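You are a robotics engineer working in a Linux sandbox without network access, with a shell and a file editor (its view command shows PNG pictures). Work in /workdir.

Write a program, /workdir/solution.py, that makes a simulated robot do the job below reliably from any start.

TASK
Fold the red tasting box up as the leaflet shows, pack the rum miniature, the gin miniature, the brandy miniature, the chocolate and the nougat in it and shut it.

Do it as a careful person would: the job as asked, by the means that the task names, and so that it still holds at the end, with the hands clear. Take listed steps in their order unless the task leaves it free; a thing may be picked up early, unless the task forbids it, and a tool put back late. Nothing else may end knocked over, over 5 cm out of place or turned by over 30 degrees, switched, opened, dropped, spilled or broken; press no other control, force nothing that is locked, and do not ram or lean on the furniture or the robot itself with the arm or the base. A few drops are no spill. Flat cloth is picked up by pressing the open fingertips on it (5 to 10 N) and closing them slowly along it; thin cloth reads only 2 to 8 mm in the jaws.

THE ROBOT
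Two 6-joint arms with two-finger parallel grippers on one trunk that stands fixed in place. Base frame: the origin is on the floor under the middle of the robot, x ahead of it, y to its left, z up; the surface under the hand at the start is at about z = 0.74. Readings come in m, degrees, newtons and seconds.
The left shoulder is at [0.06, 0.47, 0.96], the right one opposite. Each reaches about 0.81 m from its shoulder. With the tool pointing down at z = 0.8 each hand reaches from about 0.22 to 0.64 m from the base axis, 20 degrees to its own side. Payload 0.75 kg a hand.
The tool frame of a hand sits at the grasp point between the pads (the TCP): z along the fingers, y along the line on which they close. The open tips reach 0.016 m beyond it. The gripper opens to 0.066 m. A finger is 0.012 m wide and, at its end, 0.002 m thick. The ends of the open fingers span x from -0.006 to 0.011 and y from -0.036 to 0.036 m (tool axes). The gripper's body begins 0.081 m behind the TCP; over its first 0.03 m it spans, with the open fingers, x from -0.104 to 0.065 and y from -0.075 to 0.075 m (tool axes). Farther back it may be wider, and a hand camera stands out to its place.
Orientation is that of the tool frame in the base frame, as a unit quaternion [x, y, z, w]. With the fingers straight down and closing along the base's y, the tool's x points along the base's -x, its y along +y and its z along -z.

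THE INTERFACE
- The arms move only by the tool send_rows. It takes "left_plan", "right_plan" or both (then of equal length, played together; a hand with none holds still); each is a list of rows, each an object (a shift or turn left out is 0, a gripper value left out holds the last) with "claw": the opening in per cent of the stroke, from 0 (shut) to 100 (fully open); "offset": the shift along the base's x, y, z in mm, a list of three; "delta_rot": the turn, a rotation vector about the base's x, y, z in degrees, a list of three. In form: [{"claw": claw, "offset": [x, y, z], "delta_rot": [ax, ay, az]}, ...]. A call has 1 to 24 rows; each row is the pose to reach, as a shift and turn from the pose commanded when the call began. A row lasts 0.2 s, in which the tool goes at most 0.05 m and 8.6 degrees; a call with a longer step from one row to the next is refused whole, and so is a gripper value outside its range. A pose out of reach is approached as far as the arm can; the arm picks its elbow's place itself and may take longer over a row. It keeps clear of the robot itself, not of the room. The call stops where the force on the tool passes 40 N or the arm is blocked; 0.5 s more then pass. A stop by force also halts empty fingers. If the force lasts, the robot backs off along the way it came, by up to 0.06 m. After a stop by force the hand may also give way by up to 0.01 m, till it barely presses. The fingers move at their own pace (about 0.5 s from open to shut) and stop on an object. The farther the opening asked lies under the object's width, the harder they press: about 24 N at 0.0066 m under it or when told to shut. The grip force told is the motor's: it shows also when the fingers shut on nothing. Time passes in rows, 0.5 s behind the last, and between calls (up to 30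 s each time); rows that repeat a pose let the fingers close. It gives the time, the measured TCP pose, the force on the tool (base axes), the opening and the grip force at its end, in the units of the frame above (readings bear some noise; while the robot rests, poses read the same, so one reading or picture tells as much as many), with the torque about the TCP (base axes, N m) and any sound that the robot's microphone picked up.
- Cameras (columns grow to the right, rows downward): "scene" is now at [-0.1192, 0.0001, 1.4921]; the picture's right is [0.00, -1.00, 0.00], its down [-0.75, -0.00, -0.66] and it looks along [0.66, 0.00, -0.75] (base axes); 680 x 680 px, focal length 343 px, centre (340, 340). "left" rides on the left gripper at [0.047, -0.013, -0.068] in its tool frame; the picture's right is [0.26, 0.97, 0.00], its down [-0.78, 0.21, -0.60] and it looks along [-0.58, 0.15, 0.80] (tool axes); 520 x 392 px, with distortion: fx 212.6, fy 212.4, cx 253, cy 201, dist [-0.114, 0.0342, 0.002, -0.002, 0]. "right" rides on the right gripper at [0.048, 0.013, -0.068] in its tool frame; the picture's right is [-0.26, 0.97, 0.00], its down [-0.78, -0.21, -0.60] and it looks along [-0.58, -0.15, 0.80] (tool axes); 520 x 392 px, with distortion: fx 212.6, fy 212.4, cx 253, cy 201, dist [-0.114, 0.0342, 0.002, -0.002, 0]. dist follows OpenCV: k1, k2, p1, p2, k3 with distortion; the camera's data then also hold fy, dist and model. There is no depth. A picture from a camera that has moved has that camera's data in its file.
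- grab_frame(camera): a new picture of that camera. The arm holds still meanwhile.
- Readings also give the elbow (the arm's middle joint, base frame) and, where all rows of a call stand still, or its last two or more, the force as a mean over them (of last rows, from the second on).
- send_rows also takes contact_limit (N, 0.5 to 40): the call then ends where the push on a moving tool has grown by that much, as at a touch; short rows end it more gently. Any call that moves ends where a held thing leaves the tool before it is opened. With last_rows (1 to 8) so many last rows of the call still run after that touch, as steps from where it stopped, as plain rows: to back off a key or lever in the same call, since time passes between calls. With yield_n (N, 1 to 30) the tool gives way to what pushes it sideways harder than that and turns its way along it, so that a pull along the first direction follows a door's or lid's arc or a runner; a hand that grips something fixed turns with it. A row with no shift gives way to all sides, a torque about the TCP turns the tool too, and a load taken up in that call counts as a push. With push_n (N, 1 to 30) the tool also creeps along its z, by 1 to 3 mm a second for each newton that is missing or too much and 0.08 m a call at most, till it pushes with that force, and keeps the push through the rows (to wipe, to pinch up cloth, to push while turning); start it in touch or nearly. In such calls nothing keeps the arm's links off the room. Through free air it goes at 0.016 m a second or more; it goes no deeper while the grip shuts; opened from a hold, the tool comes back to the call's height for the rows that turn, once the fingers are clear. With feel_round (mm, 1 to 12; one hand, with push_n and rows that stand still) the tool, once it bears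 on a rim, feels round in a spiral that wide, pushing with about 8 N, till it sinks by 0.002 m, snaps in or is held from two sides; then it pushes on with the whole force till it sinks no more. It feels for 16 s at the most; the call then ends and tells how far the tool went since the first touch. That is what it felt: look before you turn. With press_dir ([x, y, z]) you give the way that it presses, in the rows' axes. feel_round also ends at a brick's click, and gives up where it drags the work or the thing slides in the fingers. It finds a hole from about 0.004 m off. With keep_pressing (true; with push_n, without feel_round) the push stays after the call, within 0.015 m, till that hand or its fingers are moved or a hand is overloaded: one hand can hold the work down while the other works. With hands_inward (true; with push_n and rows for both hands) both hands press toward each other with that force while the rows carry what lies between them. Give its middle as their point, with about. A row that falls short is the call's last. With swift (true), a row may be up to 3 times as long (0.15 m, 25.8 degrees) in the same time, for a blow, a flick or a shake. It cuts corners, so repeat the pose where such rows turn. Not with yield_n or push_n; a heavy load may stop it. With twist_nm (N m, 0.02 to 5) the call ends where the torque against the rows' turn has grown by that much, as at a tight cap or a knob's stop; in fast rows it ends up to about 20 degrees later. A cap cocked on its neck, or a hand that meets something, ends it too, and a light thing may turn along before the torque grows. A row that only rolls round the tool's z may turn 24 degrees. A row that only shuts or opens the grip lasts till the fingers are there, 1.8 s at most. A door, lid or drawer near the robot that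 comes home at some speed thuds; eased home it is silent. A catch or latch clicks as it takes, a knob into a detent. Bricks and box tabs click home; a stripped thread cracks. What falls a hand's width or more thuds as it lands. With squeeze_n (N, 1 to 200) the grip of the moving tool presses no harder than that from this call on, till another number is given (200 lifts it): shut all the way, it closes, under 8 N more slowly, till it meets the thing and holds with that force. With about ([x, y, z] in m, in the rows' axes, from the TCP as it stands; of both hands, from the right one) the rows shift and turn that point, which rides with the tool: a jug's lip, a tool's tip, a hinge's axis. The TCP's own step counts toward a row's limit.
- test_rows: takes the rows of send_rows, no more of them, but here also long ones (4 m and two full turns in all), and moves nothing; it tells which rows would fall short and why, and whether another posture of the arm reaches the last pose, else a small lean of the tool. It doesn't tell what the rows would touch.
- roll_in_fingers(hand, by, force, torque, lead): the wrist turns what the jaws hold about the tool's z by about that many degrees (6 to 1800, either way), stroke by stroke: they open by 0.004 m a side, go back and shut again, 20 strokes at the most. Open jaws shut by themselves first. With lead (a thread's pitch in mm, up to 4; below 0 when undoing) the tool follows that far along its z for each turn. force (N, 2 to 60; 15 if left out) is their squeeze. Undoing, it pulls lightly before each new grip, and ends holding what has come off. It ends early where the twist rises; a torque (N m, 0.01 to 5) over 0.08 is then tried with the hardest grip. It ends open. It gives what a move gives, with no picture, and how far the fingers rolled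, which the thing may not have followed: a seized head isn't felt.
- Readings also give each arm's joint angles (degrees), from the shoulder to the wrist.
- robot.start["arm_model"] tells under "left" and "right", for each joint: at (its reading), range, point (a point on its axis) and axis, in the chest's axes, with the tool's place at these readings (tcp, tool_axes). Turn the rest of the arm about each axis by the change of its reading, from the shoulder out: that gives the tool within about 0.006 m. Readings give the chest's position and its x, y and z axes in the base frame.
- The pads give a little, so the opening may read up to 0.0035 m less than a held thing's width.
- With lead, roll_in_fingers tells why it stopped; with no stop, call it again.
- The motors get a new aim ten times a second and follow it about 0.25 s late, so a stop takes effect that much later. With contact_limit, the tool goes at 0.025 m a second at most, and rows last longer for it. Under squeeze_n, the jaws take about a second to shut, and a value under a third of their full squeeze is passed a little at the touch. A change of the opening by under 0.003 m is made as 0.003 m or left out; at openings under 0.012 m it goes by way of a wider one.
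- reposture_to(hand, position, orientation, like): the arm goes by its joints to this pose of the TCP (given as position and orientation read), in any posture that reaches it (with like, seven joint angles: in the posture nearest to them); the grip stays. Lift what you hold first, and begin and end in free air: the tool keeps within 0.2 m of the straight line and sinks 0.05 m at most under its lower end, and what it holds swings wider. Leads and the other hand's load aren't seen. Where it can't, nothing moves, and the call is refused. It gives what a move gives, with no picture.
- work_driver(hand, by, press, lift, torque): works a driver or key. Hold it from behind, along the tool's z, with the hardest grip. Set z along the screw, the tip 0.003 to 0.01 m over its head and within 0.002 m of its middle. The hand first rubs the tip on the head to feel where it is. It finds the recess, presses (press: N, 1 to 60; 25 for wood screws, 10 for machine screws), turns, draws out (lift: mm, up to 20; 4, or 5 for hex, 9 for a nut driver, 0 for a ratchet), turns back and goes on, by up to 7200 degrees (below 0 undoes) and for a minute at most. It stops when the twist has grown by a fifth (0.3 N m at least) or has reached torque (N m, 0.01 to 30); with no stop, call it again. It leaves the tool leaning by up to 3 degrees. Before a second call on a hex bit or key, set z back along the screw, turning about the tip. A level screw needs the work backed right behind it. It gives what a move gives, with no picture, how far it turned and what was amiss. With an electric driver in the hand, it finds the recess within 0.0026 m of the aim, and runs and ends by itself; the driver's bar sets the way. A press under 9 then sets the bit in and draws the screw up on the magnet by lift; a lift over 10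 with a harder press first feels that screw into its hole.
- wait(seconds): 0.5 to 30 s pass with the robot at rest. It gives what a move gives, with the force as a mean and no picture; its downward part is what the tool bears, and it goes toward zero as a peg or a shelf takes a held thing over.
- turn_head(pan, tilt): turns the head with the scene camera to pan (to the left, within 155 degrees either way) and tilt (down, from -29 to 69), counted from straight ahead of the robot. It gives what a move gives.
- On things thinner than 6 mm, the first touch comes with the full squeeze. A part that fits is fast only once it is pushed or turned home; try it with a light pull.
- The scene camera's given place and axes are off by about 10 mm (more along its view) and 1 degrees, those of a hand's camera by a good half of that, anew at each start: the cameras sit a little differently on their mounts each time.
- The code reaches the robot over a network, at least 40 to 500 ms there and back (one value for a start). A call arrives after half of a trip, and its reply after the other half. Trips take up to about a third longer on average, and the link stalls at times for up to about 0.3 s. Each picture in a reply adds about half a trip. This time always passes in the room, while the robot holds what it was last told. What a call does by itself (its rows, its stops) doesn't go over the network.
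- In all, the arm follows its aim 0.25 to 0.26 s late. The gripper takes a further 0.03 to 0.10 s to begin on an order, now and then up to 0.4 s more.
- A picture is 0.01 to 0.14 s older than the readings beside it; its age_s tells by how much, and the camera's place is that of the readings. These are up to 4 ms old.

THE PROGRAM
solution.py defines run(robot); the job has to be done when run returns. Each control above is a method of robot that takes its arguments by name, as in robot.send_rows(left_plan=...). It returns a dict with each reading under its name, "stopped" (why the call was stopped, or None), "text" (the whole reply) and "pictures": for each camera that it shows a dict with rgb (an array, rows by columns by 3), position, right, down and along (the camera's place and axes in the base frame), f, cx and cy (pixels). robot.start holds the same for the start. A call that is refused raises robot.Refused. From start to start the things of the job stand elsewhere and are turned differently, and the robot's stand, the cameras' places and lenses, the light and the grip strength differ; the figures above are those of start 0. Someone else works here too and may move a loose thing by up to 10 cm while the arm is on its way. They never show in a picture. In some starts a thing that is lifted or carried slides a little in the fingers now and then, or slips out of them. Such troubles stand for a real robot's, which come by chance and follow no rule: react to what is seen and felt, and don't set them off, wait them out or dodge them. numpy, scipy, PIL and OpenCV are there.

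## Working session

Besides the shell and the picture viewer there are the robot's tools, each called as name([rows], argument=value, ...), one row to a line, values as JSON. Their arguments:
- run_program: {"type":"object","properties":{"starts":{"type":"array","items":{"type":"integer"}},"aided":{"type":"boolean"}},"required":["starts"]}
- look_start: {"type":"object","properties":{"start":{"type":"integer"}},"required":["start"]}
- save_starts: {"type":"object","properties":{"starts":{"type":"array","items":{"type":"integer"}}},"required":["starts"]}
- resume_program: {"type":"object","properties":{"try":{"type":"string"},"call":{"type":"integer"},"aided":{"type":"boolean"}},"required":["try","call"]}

Start 0 reads:
t: 0.0
left_position: [0.2736, 0.095, 1.0515]
left_orientation: [0.002, 1.0, 0.009, -0.005]
left_wrist_force: [1.0, -0.3, 0.1]
left_wrist_torque: [0.01, -0.01, -0.05]
left_grip_width: 0.0659
left_grasp_force: 0.1
left_joint angles: [60.3, 15.3, 0.0, 71.4, 0.1, 94.7, 60.0]
left_elbow: [0.1279, 0.3512, 1.2342]
right_position: [0.3269, -0.1344, 1.0188]
right_orientation: [-0.002, 1.0, -0.009, -0.007]
right_wrist_force: [0.3, 0.7, -0.8]
right_wrist_torque: [0.03, -0.01, -0.01]
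right_grip_width: 0.0659
right_grasp_force: 0.1
right_joint angles: [51.5, 14.7, 0.0, 78.4, 0.0, 88.2, 51.3]
right_elbow: [0.143, -0.365, 1.2351]
chest position: [0.0001, 0.0, 0.9598]
chest axes: [[1.0, -0.0002, 0.0], [0.0002, 1.0, 0.0], [0.0, 0.0, 1.0]]
head pan, tilt: [0.1, 49.0]
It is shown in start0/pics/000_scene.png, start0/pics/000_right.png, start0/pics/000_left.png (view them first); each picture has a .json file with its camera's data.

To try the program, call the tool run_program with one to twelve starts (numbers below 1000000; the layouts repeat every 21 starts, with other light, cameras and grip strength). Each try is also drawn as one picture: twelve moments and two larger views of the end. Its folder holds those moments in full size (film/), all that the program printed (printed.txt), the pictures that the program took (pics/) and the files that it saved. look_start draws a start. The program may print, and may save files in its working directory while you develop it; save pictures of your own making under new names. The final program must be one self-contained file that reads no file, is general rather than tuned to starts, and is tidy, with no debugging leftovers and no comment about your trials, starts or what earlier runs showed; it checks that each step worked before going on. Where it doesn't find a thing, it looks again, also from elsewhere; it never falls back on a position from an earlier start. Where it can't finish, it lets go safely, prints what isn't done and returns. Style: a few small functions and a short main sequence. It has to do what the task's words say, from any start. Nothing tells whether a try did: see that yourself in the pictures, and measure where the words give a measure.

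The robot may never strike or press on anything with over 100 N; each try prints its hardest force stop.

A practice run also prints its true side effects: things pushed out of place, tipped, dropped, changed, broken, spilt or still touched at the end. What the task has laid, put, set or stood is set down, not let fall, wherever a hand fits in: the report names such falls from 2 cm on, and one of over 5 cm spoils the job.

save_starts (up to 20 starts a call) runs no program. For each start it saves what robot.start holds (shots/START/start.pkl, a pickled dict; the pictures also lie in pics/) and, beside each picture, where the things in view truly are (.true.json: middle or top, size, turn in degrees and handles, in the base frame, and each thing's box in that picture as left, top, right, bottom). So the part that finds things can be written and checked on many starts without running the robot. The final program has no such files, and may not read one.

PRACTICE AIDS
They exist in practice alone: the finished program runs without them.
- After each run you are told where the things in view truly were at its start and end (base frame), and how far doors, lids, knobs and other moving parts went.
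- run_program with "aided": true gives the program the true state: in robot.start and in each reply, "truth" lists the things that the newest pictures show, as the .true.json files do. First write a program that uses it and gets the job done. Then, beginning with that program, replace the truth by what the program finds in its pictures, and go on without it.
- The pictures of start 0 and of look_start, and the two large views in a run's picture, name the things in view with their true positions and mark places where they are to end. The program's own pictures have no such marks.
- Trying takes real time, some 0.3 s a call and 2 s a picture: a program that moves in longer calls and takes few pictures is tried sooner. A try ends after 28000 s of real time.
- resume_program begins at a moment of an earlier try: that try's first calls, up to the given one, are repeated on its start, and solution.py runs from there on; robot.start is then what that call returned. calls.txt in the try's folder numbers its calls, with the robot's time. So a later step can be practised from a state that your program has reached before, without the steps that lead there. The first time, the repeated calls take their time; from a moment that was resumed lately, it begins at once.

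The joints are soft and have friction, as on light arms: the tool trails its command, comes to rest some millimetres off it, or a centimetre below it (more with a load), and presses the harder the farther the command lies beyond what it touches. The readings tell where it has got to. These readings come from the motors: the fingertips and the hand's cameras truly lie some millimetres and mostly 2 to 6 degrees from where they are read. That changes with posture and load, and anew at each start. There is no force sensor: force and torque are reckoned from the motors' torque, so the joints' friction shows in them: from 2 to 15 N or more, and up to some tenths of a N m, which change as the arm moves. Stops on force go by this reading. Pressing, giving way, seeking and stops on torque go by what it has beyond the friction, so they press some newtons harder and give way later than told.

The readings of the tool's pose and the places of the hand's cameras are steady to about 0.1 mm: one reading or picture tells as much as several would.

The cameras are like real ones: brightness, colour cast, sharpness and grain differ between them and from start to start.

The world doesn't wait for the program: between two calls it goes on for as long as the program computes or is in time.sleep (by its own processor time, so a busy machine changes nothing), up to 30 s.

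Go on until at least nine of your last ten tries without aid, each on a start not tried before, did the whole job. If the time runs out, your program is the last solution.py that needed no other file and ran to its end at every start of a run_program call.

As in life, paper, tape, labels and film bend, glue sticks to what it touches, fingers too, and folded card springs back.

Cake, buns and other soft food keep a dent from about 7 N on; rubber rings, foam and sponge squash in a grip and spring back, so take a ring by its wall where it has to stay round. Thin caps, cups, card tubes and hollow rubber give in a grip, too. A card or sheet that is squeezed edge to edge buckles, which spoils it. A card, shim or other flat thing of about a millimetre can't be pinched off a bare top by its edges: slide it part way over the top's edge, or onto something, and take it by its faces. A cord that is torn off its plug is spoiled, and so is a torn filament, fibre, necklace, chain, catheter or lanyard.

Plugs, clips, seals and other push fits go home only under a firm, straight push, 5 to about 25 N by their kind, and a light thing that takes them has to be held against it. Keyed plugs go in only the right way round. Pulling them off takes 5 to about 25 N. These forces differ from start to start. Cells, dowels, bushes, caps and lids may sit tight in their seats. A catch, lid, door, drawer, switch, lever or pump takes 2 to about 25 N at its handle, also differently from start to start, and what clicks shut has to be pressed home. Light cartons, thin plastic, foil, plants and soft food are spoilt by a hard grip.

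```bash
cd /workdir; ls -laR . | head -50; cat start0/pics/*.json; nproc; free -g; python3 -c "import numpy, scipy, cv2, PIL; print(numpy.__version__, scipy.__version__, cv2.__version__)"
```

```text
.:
total 16
drwxr-xr-x  4 agent agent 4096 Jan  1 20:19 .
drwxr-xr-x 22 root  root  4096 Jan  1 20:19 ..
drwxr-xr-x  2 agent agent 4096 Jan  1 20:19 pics
drwxr-xr-x  3 agent agent 4096 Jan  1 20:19 start0

./pics:
total 8
drwxr-xr-x 2 agent agent 4096 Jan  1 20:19 .
drwxr-xr-x 4 agent agent 4096 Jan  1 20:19 ..

./start0:
total 12
drwxr-xr-x 3 agent agent 4096 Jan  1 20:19 .
drwxr-xr-x 4 agent agent 4096 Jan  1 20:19 ..
drwxr-xr-x 2 agent agent 4096 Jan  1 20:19 pics

./start0/pics:
total 1120
drwxr-xr-x 2 agent agent   4096 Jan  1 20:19 .
drwxr-xr-x 3 agent agent   4096 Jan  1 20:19 ..
-rw-r--r-- 1 agent agent    274 Jan  1  1970 000_left.json
-rw-r--r-- 1 agent agent 284461 Jan  1  1970 000_left.png
-rw-r--r-- 1 agent agent    277 Jan  1  1970 000_right.json
-rw-r--r-- 1 agent agent 287263 Jan  1  1970 000_right.png
-rw-r--r-- 1 agent agent    196 Jan  1  1970 000_scene.json
-rw-r--r-- 1 agent agent 544802 Jan  1  1970 000_scene.png
{"position": [0.2266, 0.0806, 1.1184], "right": [-0.2527, 0.9673, 0.0202], "down": [0.7829, 0.1922, 0.5917], "along": [0.5684, 0.1654, -0.8059], "f": 212.6, "cx": 253.0, "cy": 201.0, "fy": 212.4, "dist": [-0.114, 0.0342, 0.002, -0.002, 0], "model": "radial", "age_s": 0.029}{"position": [0.2802, -0.1226, 1.0866], "right": [0.2521, 0.9675, -0.0223], "down": [0.7848, -0.1909, 0.5896], "along": [0.5662, -0.1662, -0.8074], "f": 212.6, "cx": 253.0, "cy": 201.0, "fy": 212.4, "dist": [-0.114, 0.0342, 0.002, -0.002, 0], "model": "radial", "age_s": 0.042}{"position": [-0.1192, 0.0001, 1.4921], "right": [0.0009, -1.0, 0.0], "down": [-0.7547, -0.0007, -0.6561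], "along": [0.6561, 0.0006, -0.7547], "f": 343.1, "cx": 340.0, "cy": 340.0, "age_s": 0.038}2
               total        used        free      shared  buff/cache   available
Mem:               3           0           3           0           0           3
Swap:              0           0           0
2.3.5 1.16.1 4.12.0
```

View /workdir/start0/pics/000_scene.png

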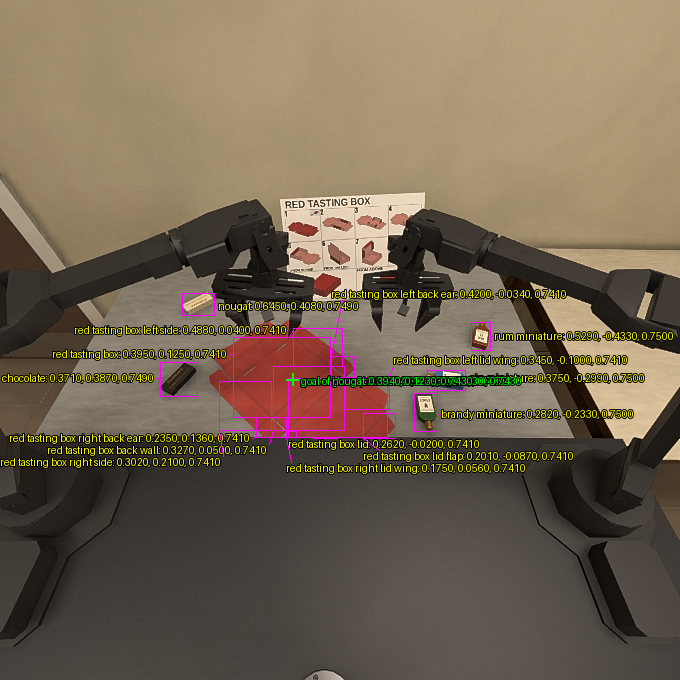

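View /workdir/start0/pics/000_right.png

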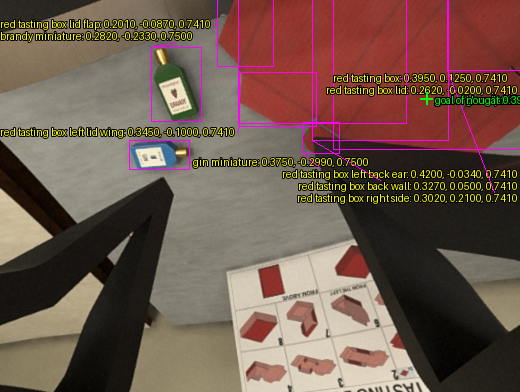

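View /workdir/start0/pics/000_left.png

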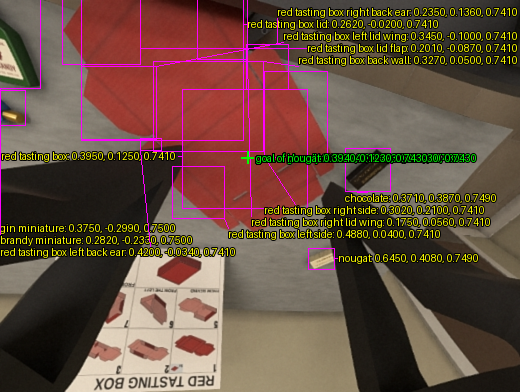

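save_starts(starts=[0,1,2,3,4,5,6,7,8,9,10])

```text
shots/0: start.pkl, pics/000_scene.true.json, pics/000_right.true.json, pics/000_left.true.json
shots/1: start.pkl, pics/000_scene.true.json, pics/000_right.true.json, pics/000_left.true.json
shots/2: start.pkl, pics/000_scene.true.json, pics/000_right.true.json, pics/000_left.true.json
shots/3: start.pkl, pics/000_scene.true.json, pics/000_right.true.json, pics/000_left.true.json
shots/4: start.pkl, pics/000_scene.true.json, pics/000_right.true.json, pics/000_left.true.json
shots/5: start.pkl, pics/000_scene.true.json, pics/000_right.true.json, pics/000_left.true.json
shots/6: start.pkl, pics/000_scene.true.json, pics/000_right.true.json, pics/000_left.true.json
shots/7: start.pkl, pics/000_scene.true.json, pics/000_right.true.json, pics/000_left.true.json
shots/8: start.pkl, pics/000_scene.true.json, pics/000_right.true.json, pics/000_left.true.json
shots/9: start.pkl, pics/000_scene.true.json, pics/000_right.true.json, pics/000_left.true.json
shots/10: start.pkl, pics/000_scene.true.json, pics/000_right.true.json, pics/000_left.true.json
```

save_starts(starts=[11,12,13,14,15,16,17,18,19,20])

```text
shots/11: start.pkl, pics/000_scene.true.json, pics/000_right.true.json, pics/000_left.true.json
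shots/12: start.pkl, pics/000_scene.true.json, pics/000_right.true.json, pics/000_left.true.json
shots/13: start.pkl, pics/000_scene.true.json, pics/000_right.true.json, pics/000_left.true.json
shots/14: start.pkl, pics/000_scene.true.json, pics/000_right.true.json, pics/000_left.true.json
shots/15: start.pkl, pics/000_scene.true.json, pics/000_right.true.json, pics/000_left.true.json
shots/16: start.pkl, pics/000_scene.true.json, pics/000_right.true.json, pics/000_left.true.json
shots/17: start.pkl, pics/000_scene.true.json, pics/000_right.true.json, pics/000_left.true.json
shots/18: start.pkl, pics/000_scene.true.json, pics/000_right.true.json, pics/000_left.true.json
shots/19: start.pkl, pics/000_scene.true.json, pics/000_right.true.json, pics/000_left.true.json
shots/20: start.pkl, pics/000_scene.true.json, pics/000_right.true.json, pics/000_left.true.json
```

```bash
cd /workdir; ls shots/0 shots/0/pics; cat shots/0/pics/000_scene.true.json; python3 -c "
import pickle
d=pickle.load(open('shots/0/start.pkl','rb'))
for k,v in d.items():
    if k=='pictures':
        for c,p in v.items(): print(c,{a:(b if a!='rgb' else b.shape) for a,b in p.items()})
    else: print(k,':',v)
"
```

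```text
shots/0:
pics
start.pkl

shots/0/pics:
000_left.json
000_left.png
000_left.true.json
000_right.json
000_right.png
000_right.true.json
000_scene.json
000_scene.png
000_scene.true.json
{"time_s": 0.0, "things": [{"name": "red tasting box", "centre": [0.395, 0.125, 0.741], "size": [0.203, 0.153, 0.003], "yaw": 137.0, "tilt": 0, "foot_top_z": [0.74, 0.743], "box": [233, 337, 330, 417]}, {"name": "rum miniature", "centre": [0.529, -0.433, 0.75], "size": [0.042, 0.093, 0.02], "yaw": -111.0, "tilt": 0, "foot_top_z": [0.74, 0.76], "box": [471, 322, 490, 350]}, {"name": "red tasting box inside", "top": [0.394, 0.123, 0.743], "size": [0.176, 0.116], "yaw": 137.0}, {"name": "gin miniature", "centre": [0.375, -0.299, 0.75], "size": [0.042, 0.093, 0.02], "yaw": -10.0, "tilt": 0, "foot_top_z": [0.74, 0.76], "box": [427, 370, 465, 390]}, {"name": "brandy miniature", "centre": [0.282, -0.233, 0.75], "size": [0.042, 0.093, 0.02], "yaw": 91.0, "tilt": 0, "foot_top_z": [0.74, 0.76], "box": [414, 393, 437, 431]}, {"name": "chocolate", "centre": [0.371, 0.387, 0.749], "size": [0.085, 0.036, 0.019], "yaw": -27.0, "tilt": 0, "foot_top_z": [0.74, 0.759], "box": [160, 362, 197, 396]}, {"name": "nougat", "centre": [0.645, 0.408, 0.749], "size": [0.085, 0.036, 0.019], "yaw": 132.0, "tilt": 0, "foot_top_z": [0.74, 0.759], "box": [182, 293, 214, 315]}, {"name": "red tasting box left lid wing", "centre": [0.345, -0.1, 0.741], "handles": [[0.348, -0.118, 0.741]], "moves": "turns", "axis": [-0.68, -0.74, 0.0], "pivot": [0.334, -0.086, 0.741], "now": 0.0, "shut_open": [90.0, 0.0], "box": [345, 377, 389, 409]}, {"name": "red tasting box lid", "centre": [0.262, -0.02, 0.741], "moves": "turns", "axis": [-0.74, 0.68, 0.0], "pivot": [0.311, 0.033, 0.741], "now": -0.0, "shut_open": [90.0, 0.0], "box":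 [288, 378, 387, 437]}, {"name": "red tasting box lid flap", "centre": [0.201, -0.087, 0.741], "handles": [[0.193, -0.096, 0.741]], "moves": "turns", "axis": [-0.74, 0.68, 0.0], "pivot": [0.214, -0.073, 0.741], "now": 0.0, "shut_open": [90.0, 0.0], "box": [363, 413, 395, 438]}, {"name": "red tasting box left back ear", "centre": [0.42, -0.034, 0.741], "handles": [[0.399, -0.043, 0.741]], "moves": "turns", "axis": [-0.74, 0.68, 0.0], "pivot": [0.439, -0.015, 0.741], "now": 0.0, "shut_open": [90.0, 0.0], "box": [331, 356, 354, 377]}, {"name": "red tasting box right back ear", "centre": [0.235, 0.136, 0.741], "handles": [[0.224, 0.118, 0.741]], "moves": "turns", "axis": [-0.74, 0.68, 0.0], "pivot": [0.253, 0.156, 0.741], "now": 0.0, "shut_open": [90.0, 0.0], "box": [256, 417, 286, 437]}, {"name": "red tasting box back wall", "centre": [0.327, 0.05, 0.741], "moves": "turns", "axis": [-0.74, 0.68, 0.0], "pivot": [0.343, 0.068, 0.741], "now": -0.0, "shut_open": [90.0, 0.0], "box": [273, 366, 344, 430]}, {"name": "red tasting box right side", "centre": [0.302, 0.21, 0.741], "moves": "turns", "axis": [0.68, 0.74, 0.0], "pivot": [0.32, 0.193, 0.741], "now": 0.0, "shut_open": [90.0, 0.0], "box": [219, 381, 271, 430]}, {"name": "red tasting box right lid wing", "centre": [0.175, 0.056, 0.741], "handles": [[0.158, 0.057, 0.741]], "moves": "turns", "axis": [0.68, 0.74, 0.0], "pivot": [0.191, 0.046, 0.741], "now": 0.0, "shut_open": [90.0, 0.0], "box": [286, 431, 296, 437]}, {"name": "red tasting box left side", "centre": [0.488, 0.04, 0.741], "moves": "turns", "axis": [-0.68, -0.74, 0.0], "pivot": [0.47, 0.056, 0.741], "now": 0.0, "shut_open": [90.0, 0.0], "box": [293, 328, 342, 366]}]}stopped : None
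text : t: 0.0
left_position: [0.2736, 0.095, 1.0515]
left_orientation: [0.002, 1.0, 0.009, -0.005]
left_wrist_force: [1.0, -0.3, 0.1]
left_wrist_torque: [0.01, -0.01, -0.05]
left_grip_width: 0.0659
left_grasp_force: 0.1
left_joint angles: [60.3, 15.3, 0.0, 71.4, 0.1, 94.7, 60.0]
left_elbow: [0.1279, 0.3512, 1.2342]
right_position: [0.3269, -0.1344, 1.0188]
right_orientation: [-0.002, 1.0, -0.009, -0.007]
right_wrist_force: [0.3, 0.7, -0.8]
right_wrist_torque: [0.03, -0.01, -0.01]
right_grip_width: 0.0659
right_grasp_force: 0.1
right_joint angles: [51.5, 14.7, 0.0, 78.4, 0.0, 88.2, 51.3]
right_elbow: [0.143, -0.365, 1.2351]
chest position: [0.0001, 0.0, 0.9598]
chest axes: [[1.0, -0.0002, 0.0], [0.0002, 1.0, 0.0], [0.0, 0.0, 1.0]]
head pan, tilt: [0.1, 49.0]
t : 0.0
left_position : [0.2736, 0.095, 1.0515]
left_orientation : [0.002, 1.0, 0.009, -0.005]
left_wrist_force : [1.0, -0.3, 0.1]
left_wrist_torque : [0.01, -0.01, -0.05]
left_grip_width : 0.0659
left_grasp_force : 0.1
left_joint angles : [60.3, 15.3, 0.0, 71.4, 0.1, 94.7, 60.0]
left_elbow : [0.1279, 0.3512, 1.2342]
right_position : [0.3269, -0.1344, 1.0188]
right_orientation : [-0.002, 1.0, -0.009, -0.007]
right_wrist_force : [0.3, 0.7, -0.8]
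right_wrist_torque : [0.03, -0.01, -0.01]
right_grip_width : 0.0659
right_grasp_force : 0.1
right_joint angles : [51.5, 14.7, 0.0, 78.4, 0.0, 88.2, 51.3]
right_elbow : [0.143, -0.365, 1.2351]
chest position : [0.0001, 0.0, 0.9598]
chest axes : [[1.0, -0.0002, 0.0], [0.0002, 1.0, 0.0], [0.0, 0.0, 1.0]]
head pan, tilt : [0.1, 49.0]
scene {'position': array([-1.1920e-01,  1.0000e-04,  1.4921e+00]), 'right': array([ 9.e-04, -1.e+00,  0.e+00]), 'down': array([-7.547e-01, -7.000e-04, -6.561e-01]), 'along': array([ 6.561e-01,  6.000e-04, -7.547e-01]), 'f': 343.1, 'cx': 340.0, 'cy': 340.0, 'age_s': 0.038, 'rgb': (680, 680, 3)}
right {'position': array([ 0.2802, -0.1226,  1.0866]), 'right': array([ 0.2521,  0.9675, -0.0223]), 'down': array([ 0.7848, -0.1909,  0.5896]), 'along': array([ 0.5662, -0.1662, -0.8074]), 'f': 212.6, 'cx': 253.0, 'cy': 201.0, 'fy': 212.4, 'dist': array([-0.114 ,  0.0342,  0.002 , -0.002 ,  0.    ]), 'model': 'radial', 'age_s': 0.042, 'rgb': (392, 520, 3)}
left {'position': array([0.2266, 0.0806, 1.1184]), 'right': array([-0.2527,  0.9673,  0.0202]), 'down': array([0.7829, 0.1922, 0.5917]), 'along': array([ 0.5684,  0.1654, -0.8059]), 'f': 212.6, 'cx': 253.0, 'cy': 201.0, 'fy': 212.4, 'dist': array([-0.114 ,  0.0342,  0.002 , -0.002 ,  0.    ]), 'model': 'radial', 'age_s': 0.029, 'rgb': (392, 520, 3)}
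arm_model : {'left': {'at': [60.31, 15.28, 0.0, 71.35, 0.06, 94.66, 60.05], 'range': [[-175.0, 175.0], [-104.0, 70.0], [0.0, 0.0], [2.0, 178.0], [-175.0, 175.0], [-105.0, 126.0], [-175.0, 175.0]], 'point': [[0.06, 0.47, -0.048], [0.06, 0.47, 0.0], [0.06, 0.47, 0.0], [0.1276, 0.3514, 0.2737], [0.2265, 0.178, 0.2855], [0.2759, 0.0912, 0.2913], [0.2747, 0.0932, 0.1866]], 'axis': [[0.0, 0.0, -1.0], [0.8688, 0.4952, 0.0], [0.0, 0.0, 0.0], [0.8688, 0.4952, 0.0], [-0.4944, 0.8673, -0.0588], [0.8688, 0.4952, -0.001], [0.012, -0.0191, 0.9997]], 'slides': [False, False, False, False, False, False, False], 'tcp': [0.2736, 0.0951, 0.0916], 'tool_axes': [[-0.9999, 0.0038, 0.0113], [0.0041, 0.9998, 0.019], [-0.0112, 0.0191, -0.9998]]}, 'right': {'at': [51.54, 14.73, 0.0, 78.43, 0.01, 88.18, 51.32], 'range': [[-175.0, 175.0], [-104.0, 70.0], [0.0, 0.0], [2.0, 178.0], [-175.0, 175.0], [-105.0, 126.0], [-175.0, 175.0]], 'point': [[0.06, -0.47, -0.0481], [0.06, -0.47, 0.0], [0.06, -0.47, 0.0], [0.1433, -0.3652, 0.275], [0.2675, -0.2088, 0.264], [0.3296, -0.1306, 0.2585], [0.328, -0.1325, 0.1538]], 'axis': [[0.0, 0.0, 1.0], [-0.783, 0.622, 0.0], [0.0, 0.0, 0.0], [-0.783, 0.622, 0.0], [0.621, 0.7818, -0.0551], [-0.783, 0.622, 0.0001], [-0.0146, -0.0183, -0.9997]], 'slides': [False, False, False, False, False, False, False], 'tcp': [0.3267, -0.1343, 0.0588], 'tool_axes': [[-0.9999, -0.0028, 0.0139], [-0.0031, 0.9998, -0.0182], [-0.0138, -0.0182, -0.9997]]}}
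```

```bash
cd /workdir; mkdir -p v; python3 -c "
import pickle, cv2, numpy as np
ims=[]
for s in range(21):
    d=pickle.load(open(f'shots/{s}/start.pkl','rb'))
    im=d['pictures']['scene']['rgb'][170:470,90:590].copy()
    cv2.putText(im,str(s),(5,25),0,0.9,(0,0,255),2)
    ims.append(im)
for k in range(2):
    sub=ims[k*12:(k+1)*12]
    while len(sub)<12: sub.append(np.zeros_like(ims[0]))
    g=np.vstack([np.hstack(sub[i*3:i*3+3]) for i in range(4)])
    cv2.imwrite(f'v/all{k}.png',g[:,:,::-1])
d=pickle.load(open('shots/0/start.pkl','rb'))
im=d['pictures']['scene']['rgb'][180:450,190:460]
cv2.imwrite('v/s0.png',cv2.resize(im,None,fx=4,fy=4,interpolation=cv2.INTER_CUBIC)[:,:,::-1])
"
```

```text
(no output)
```

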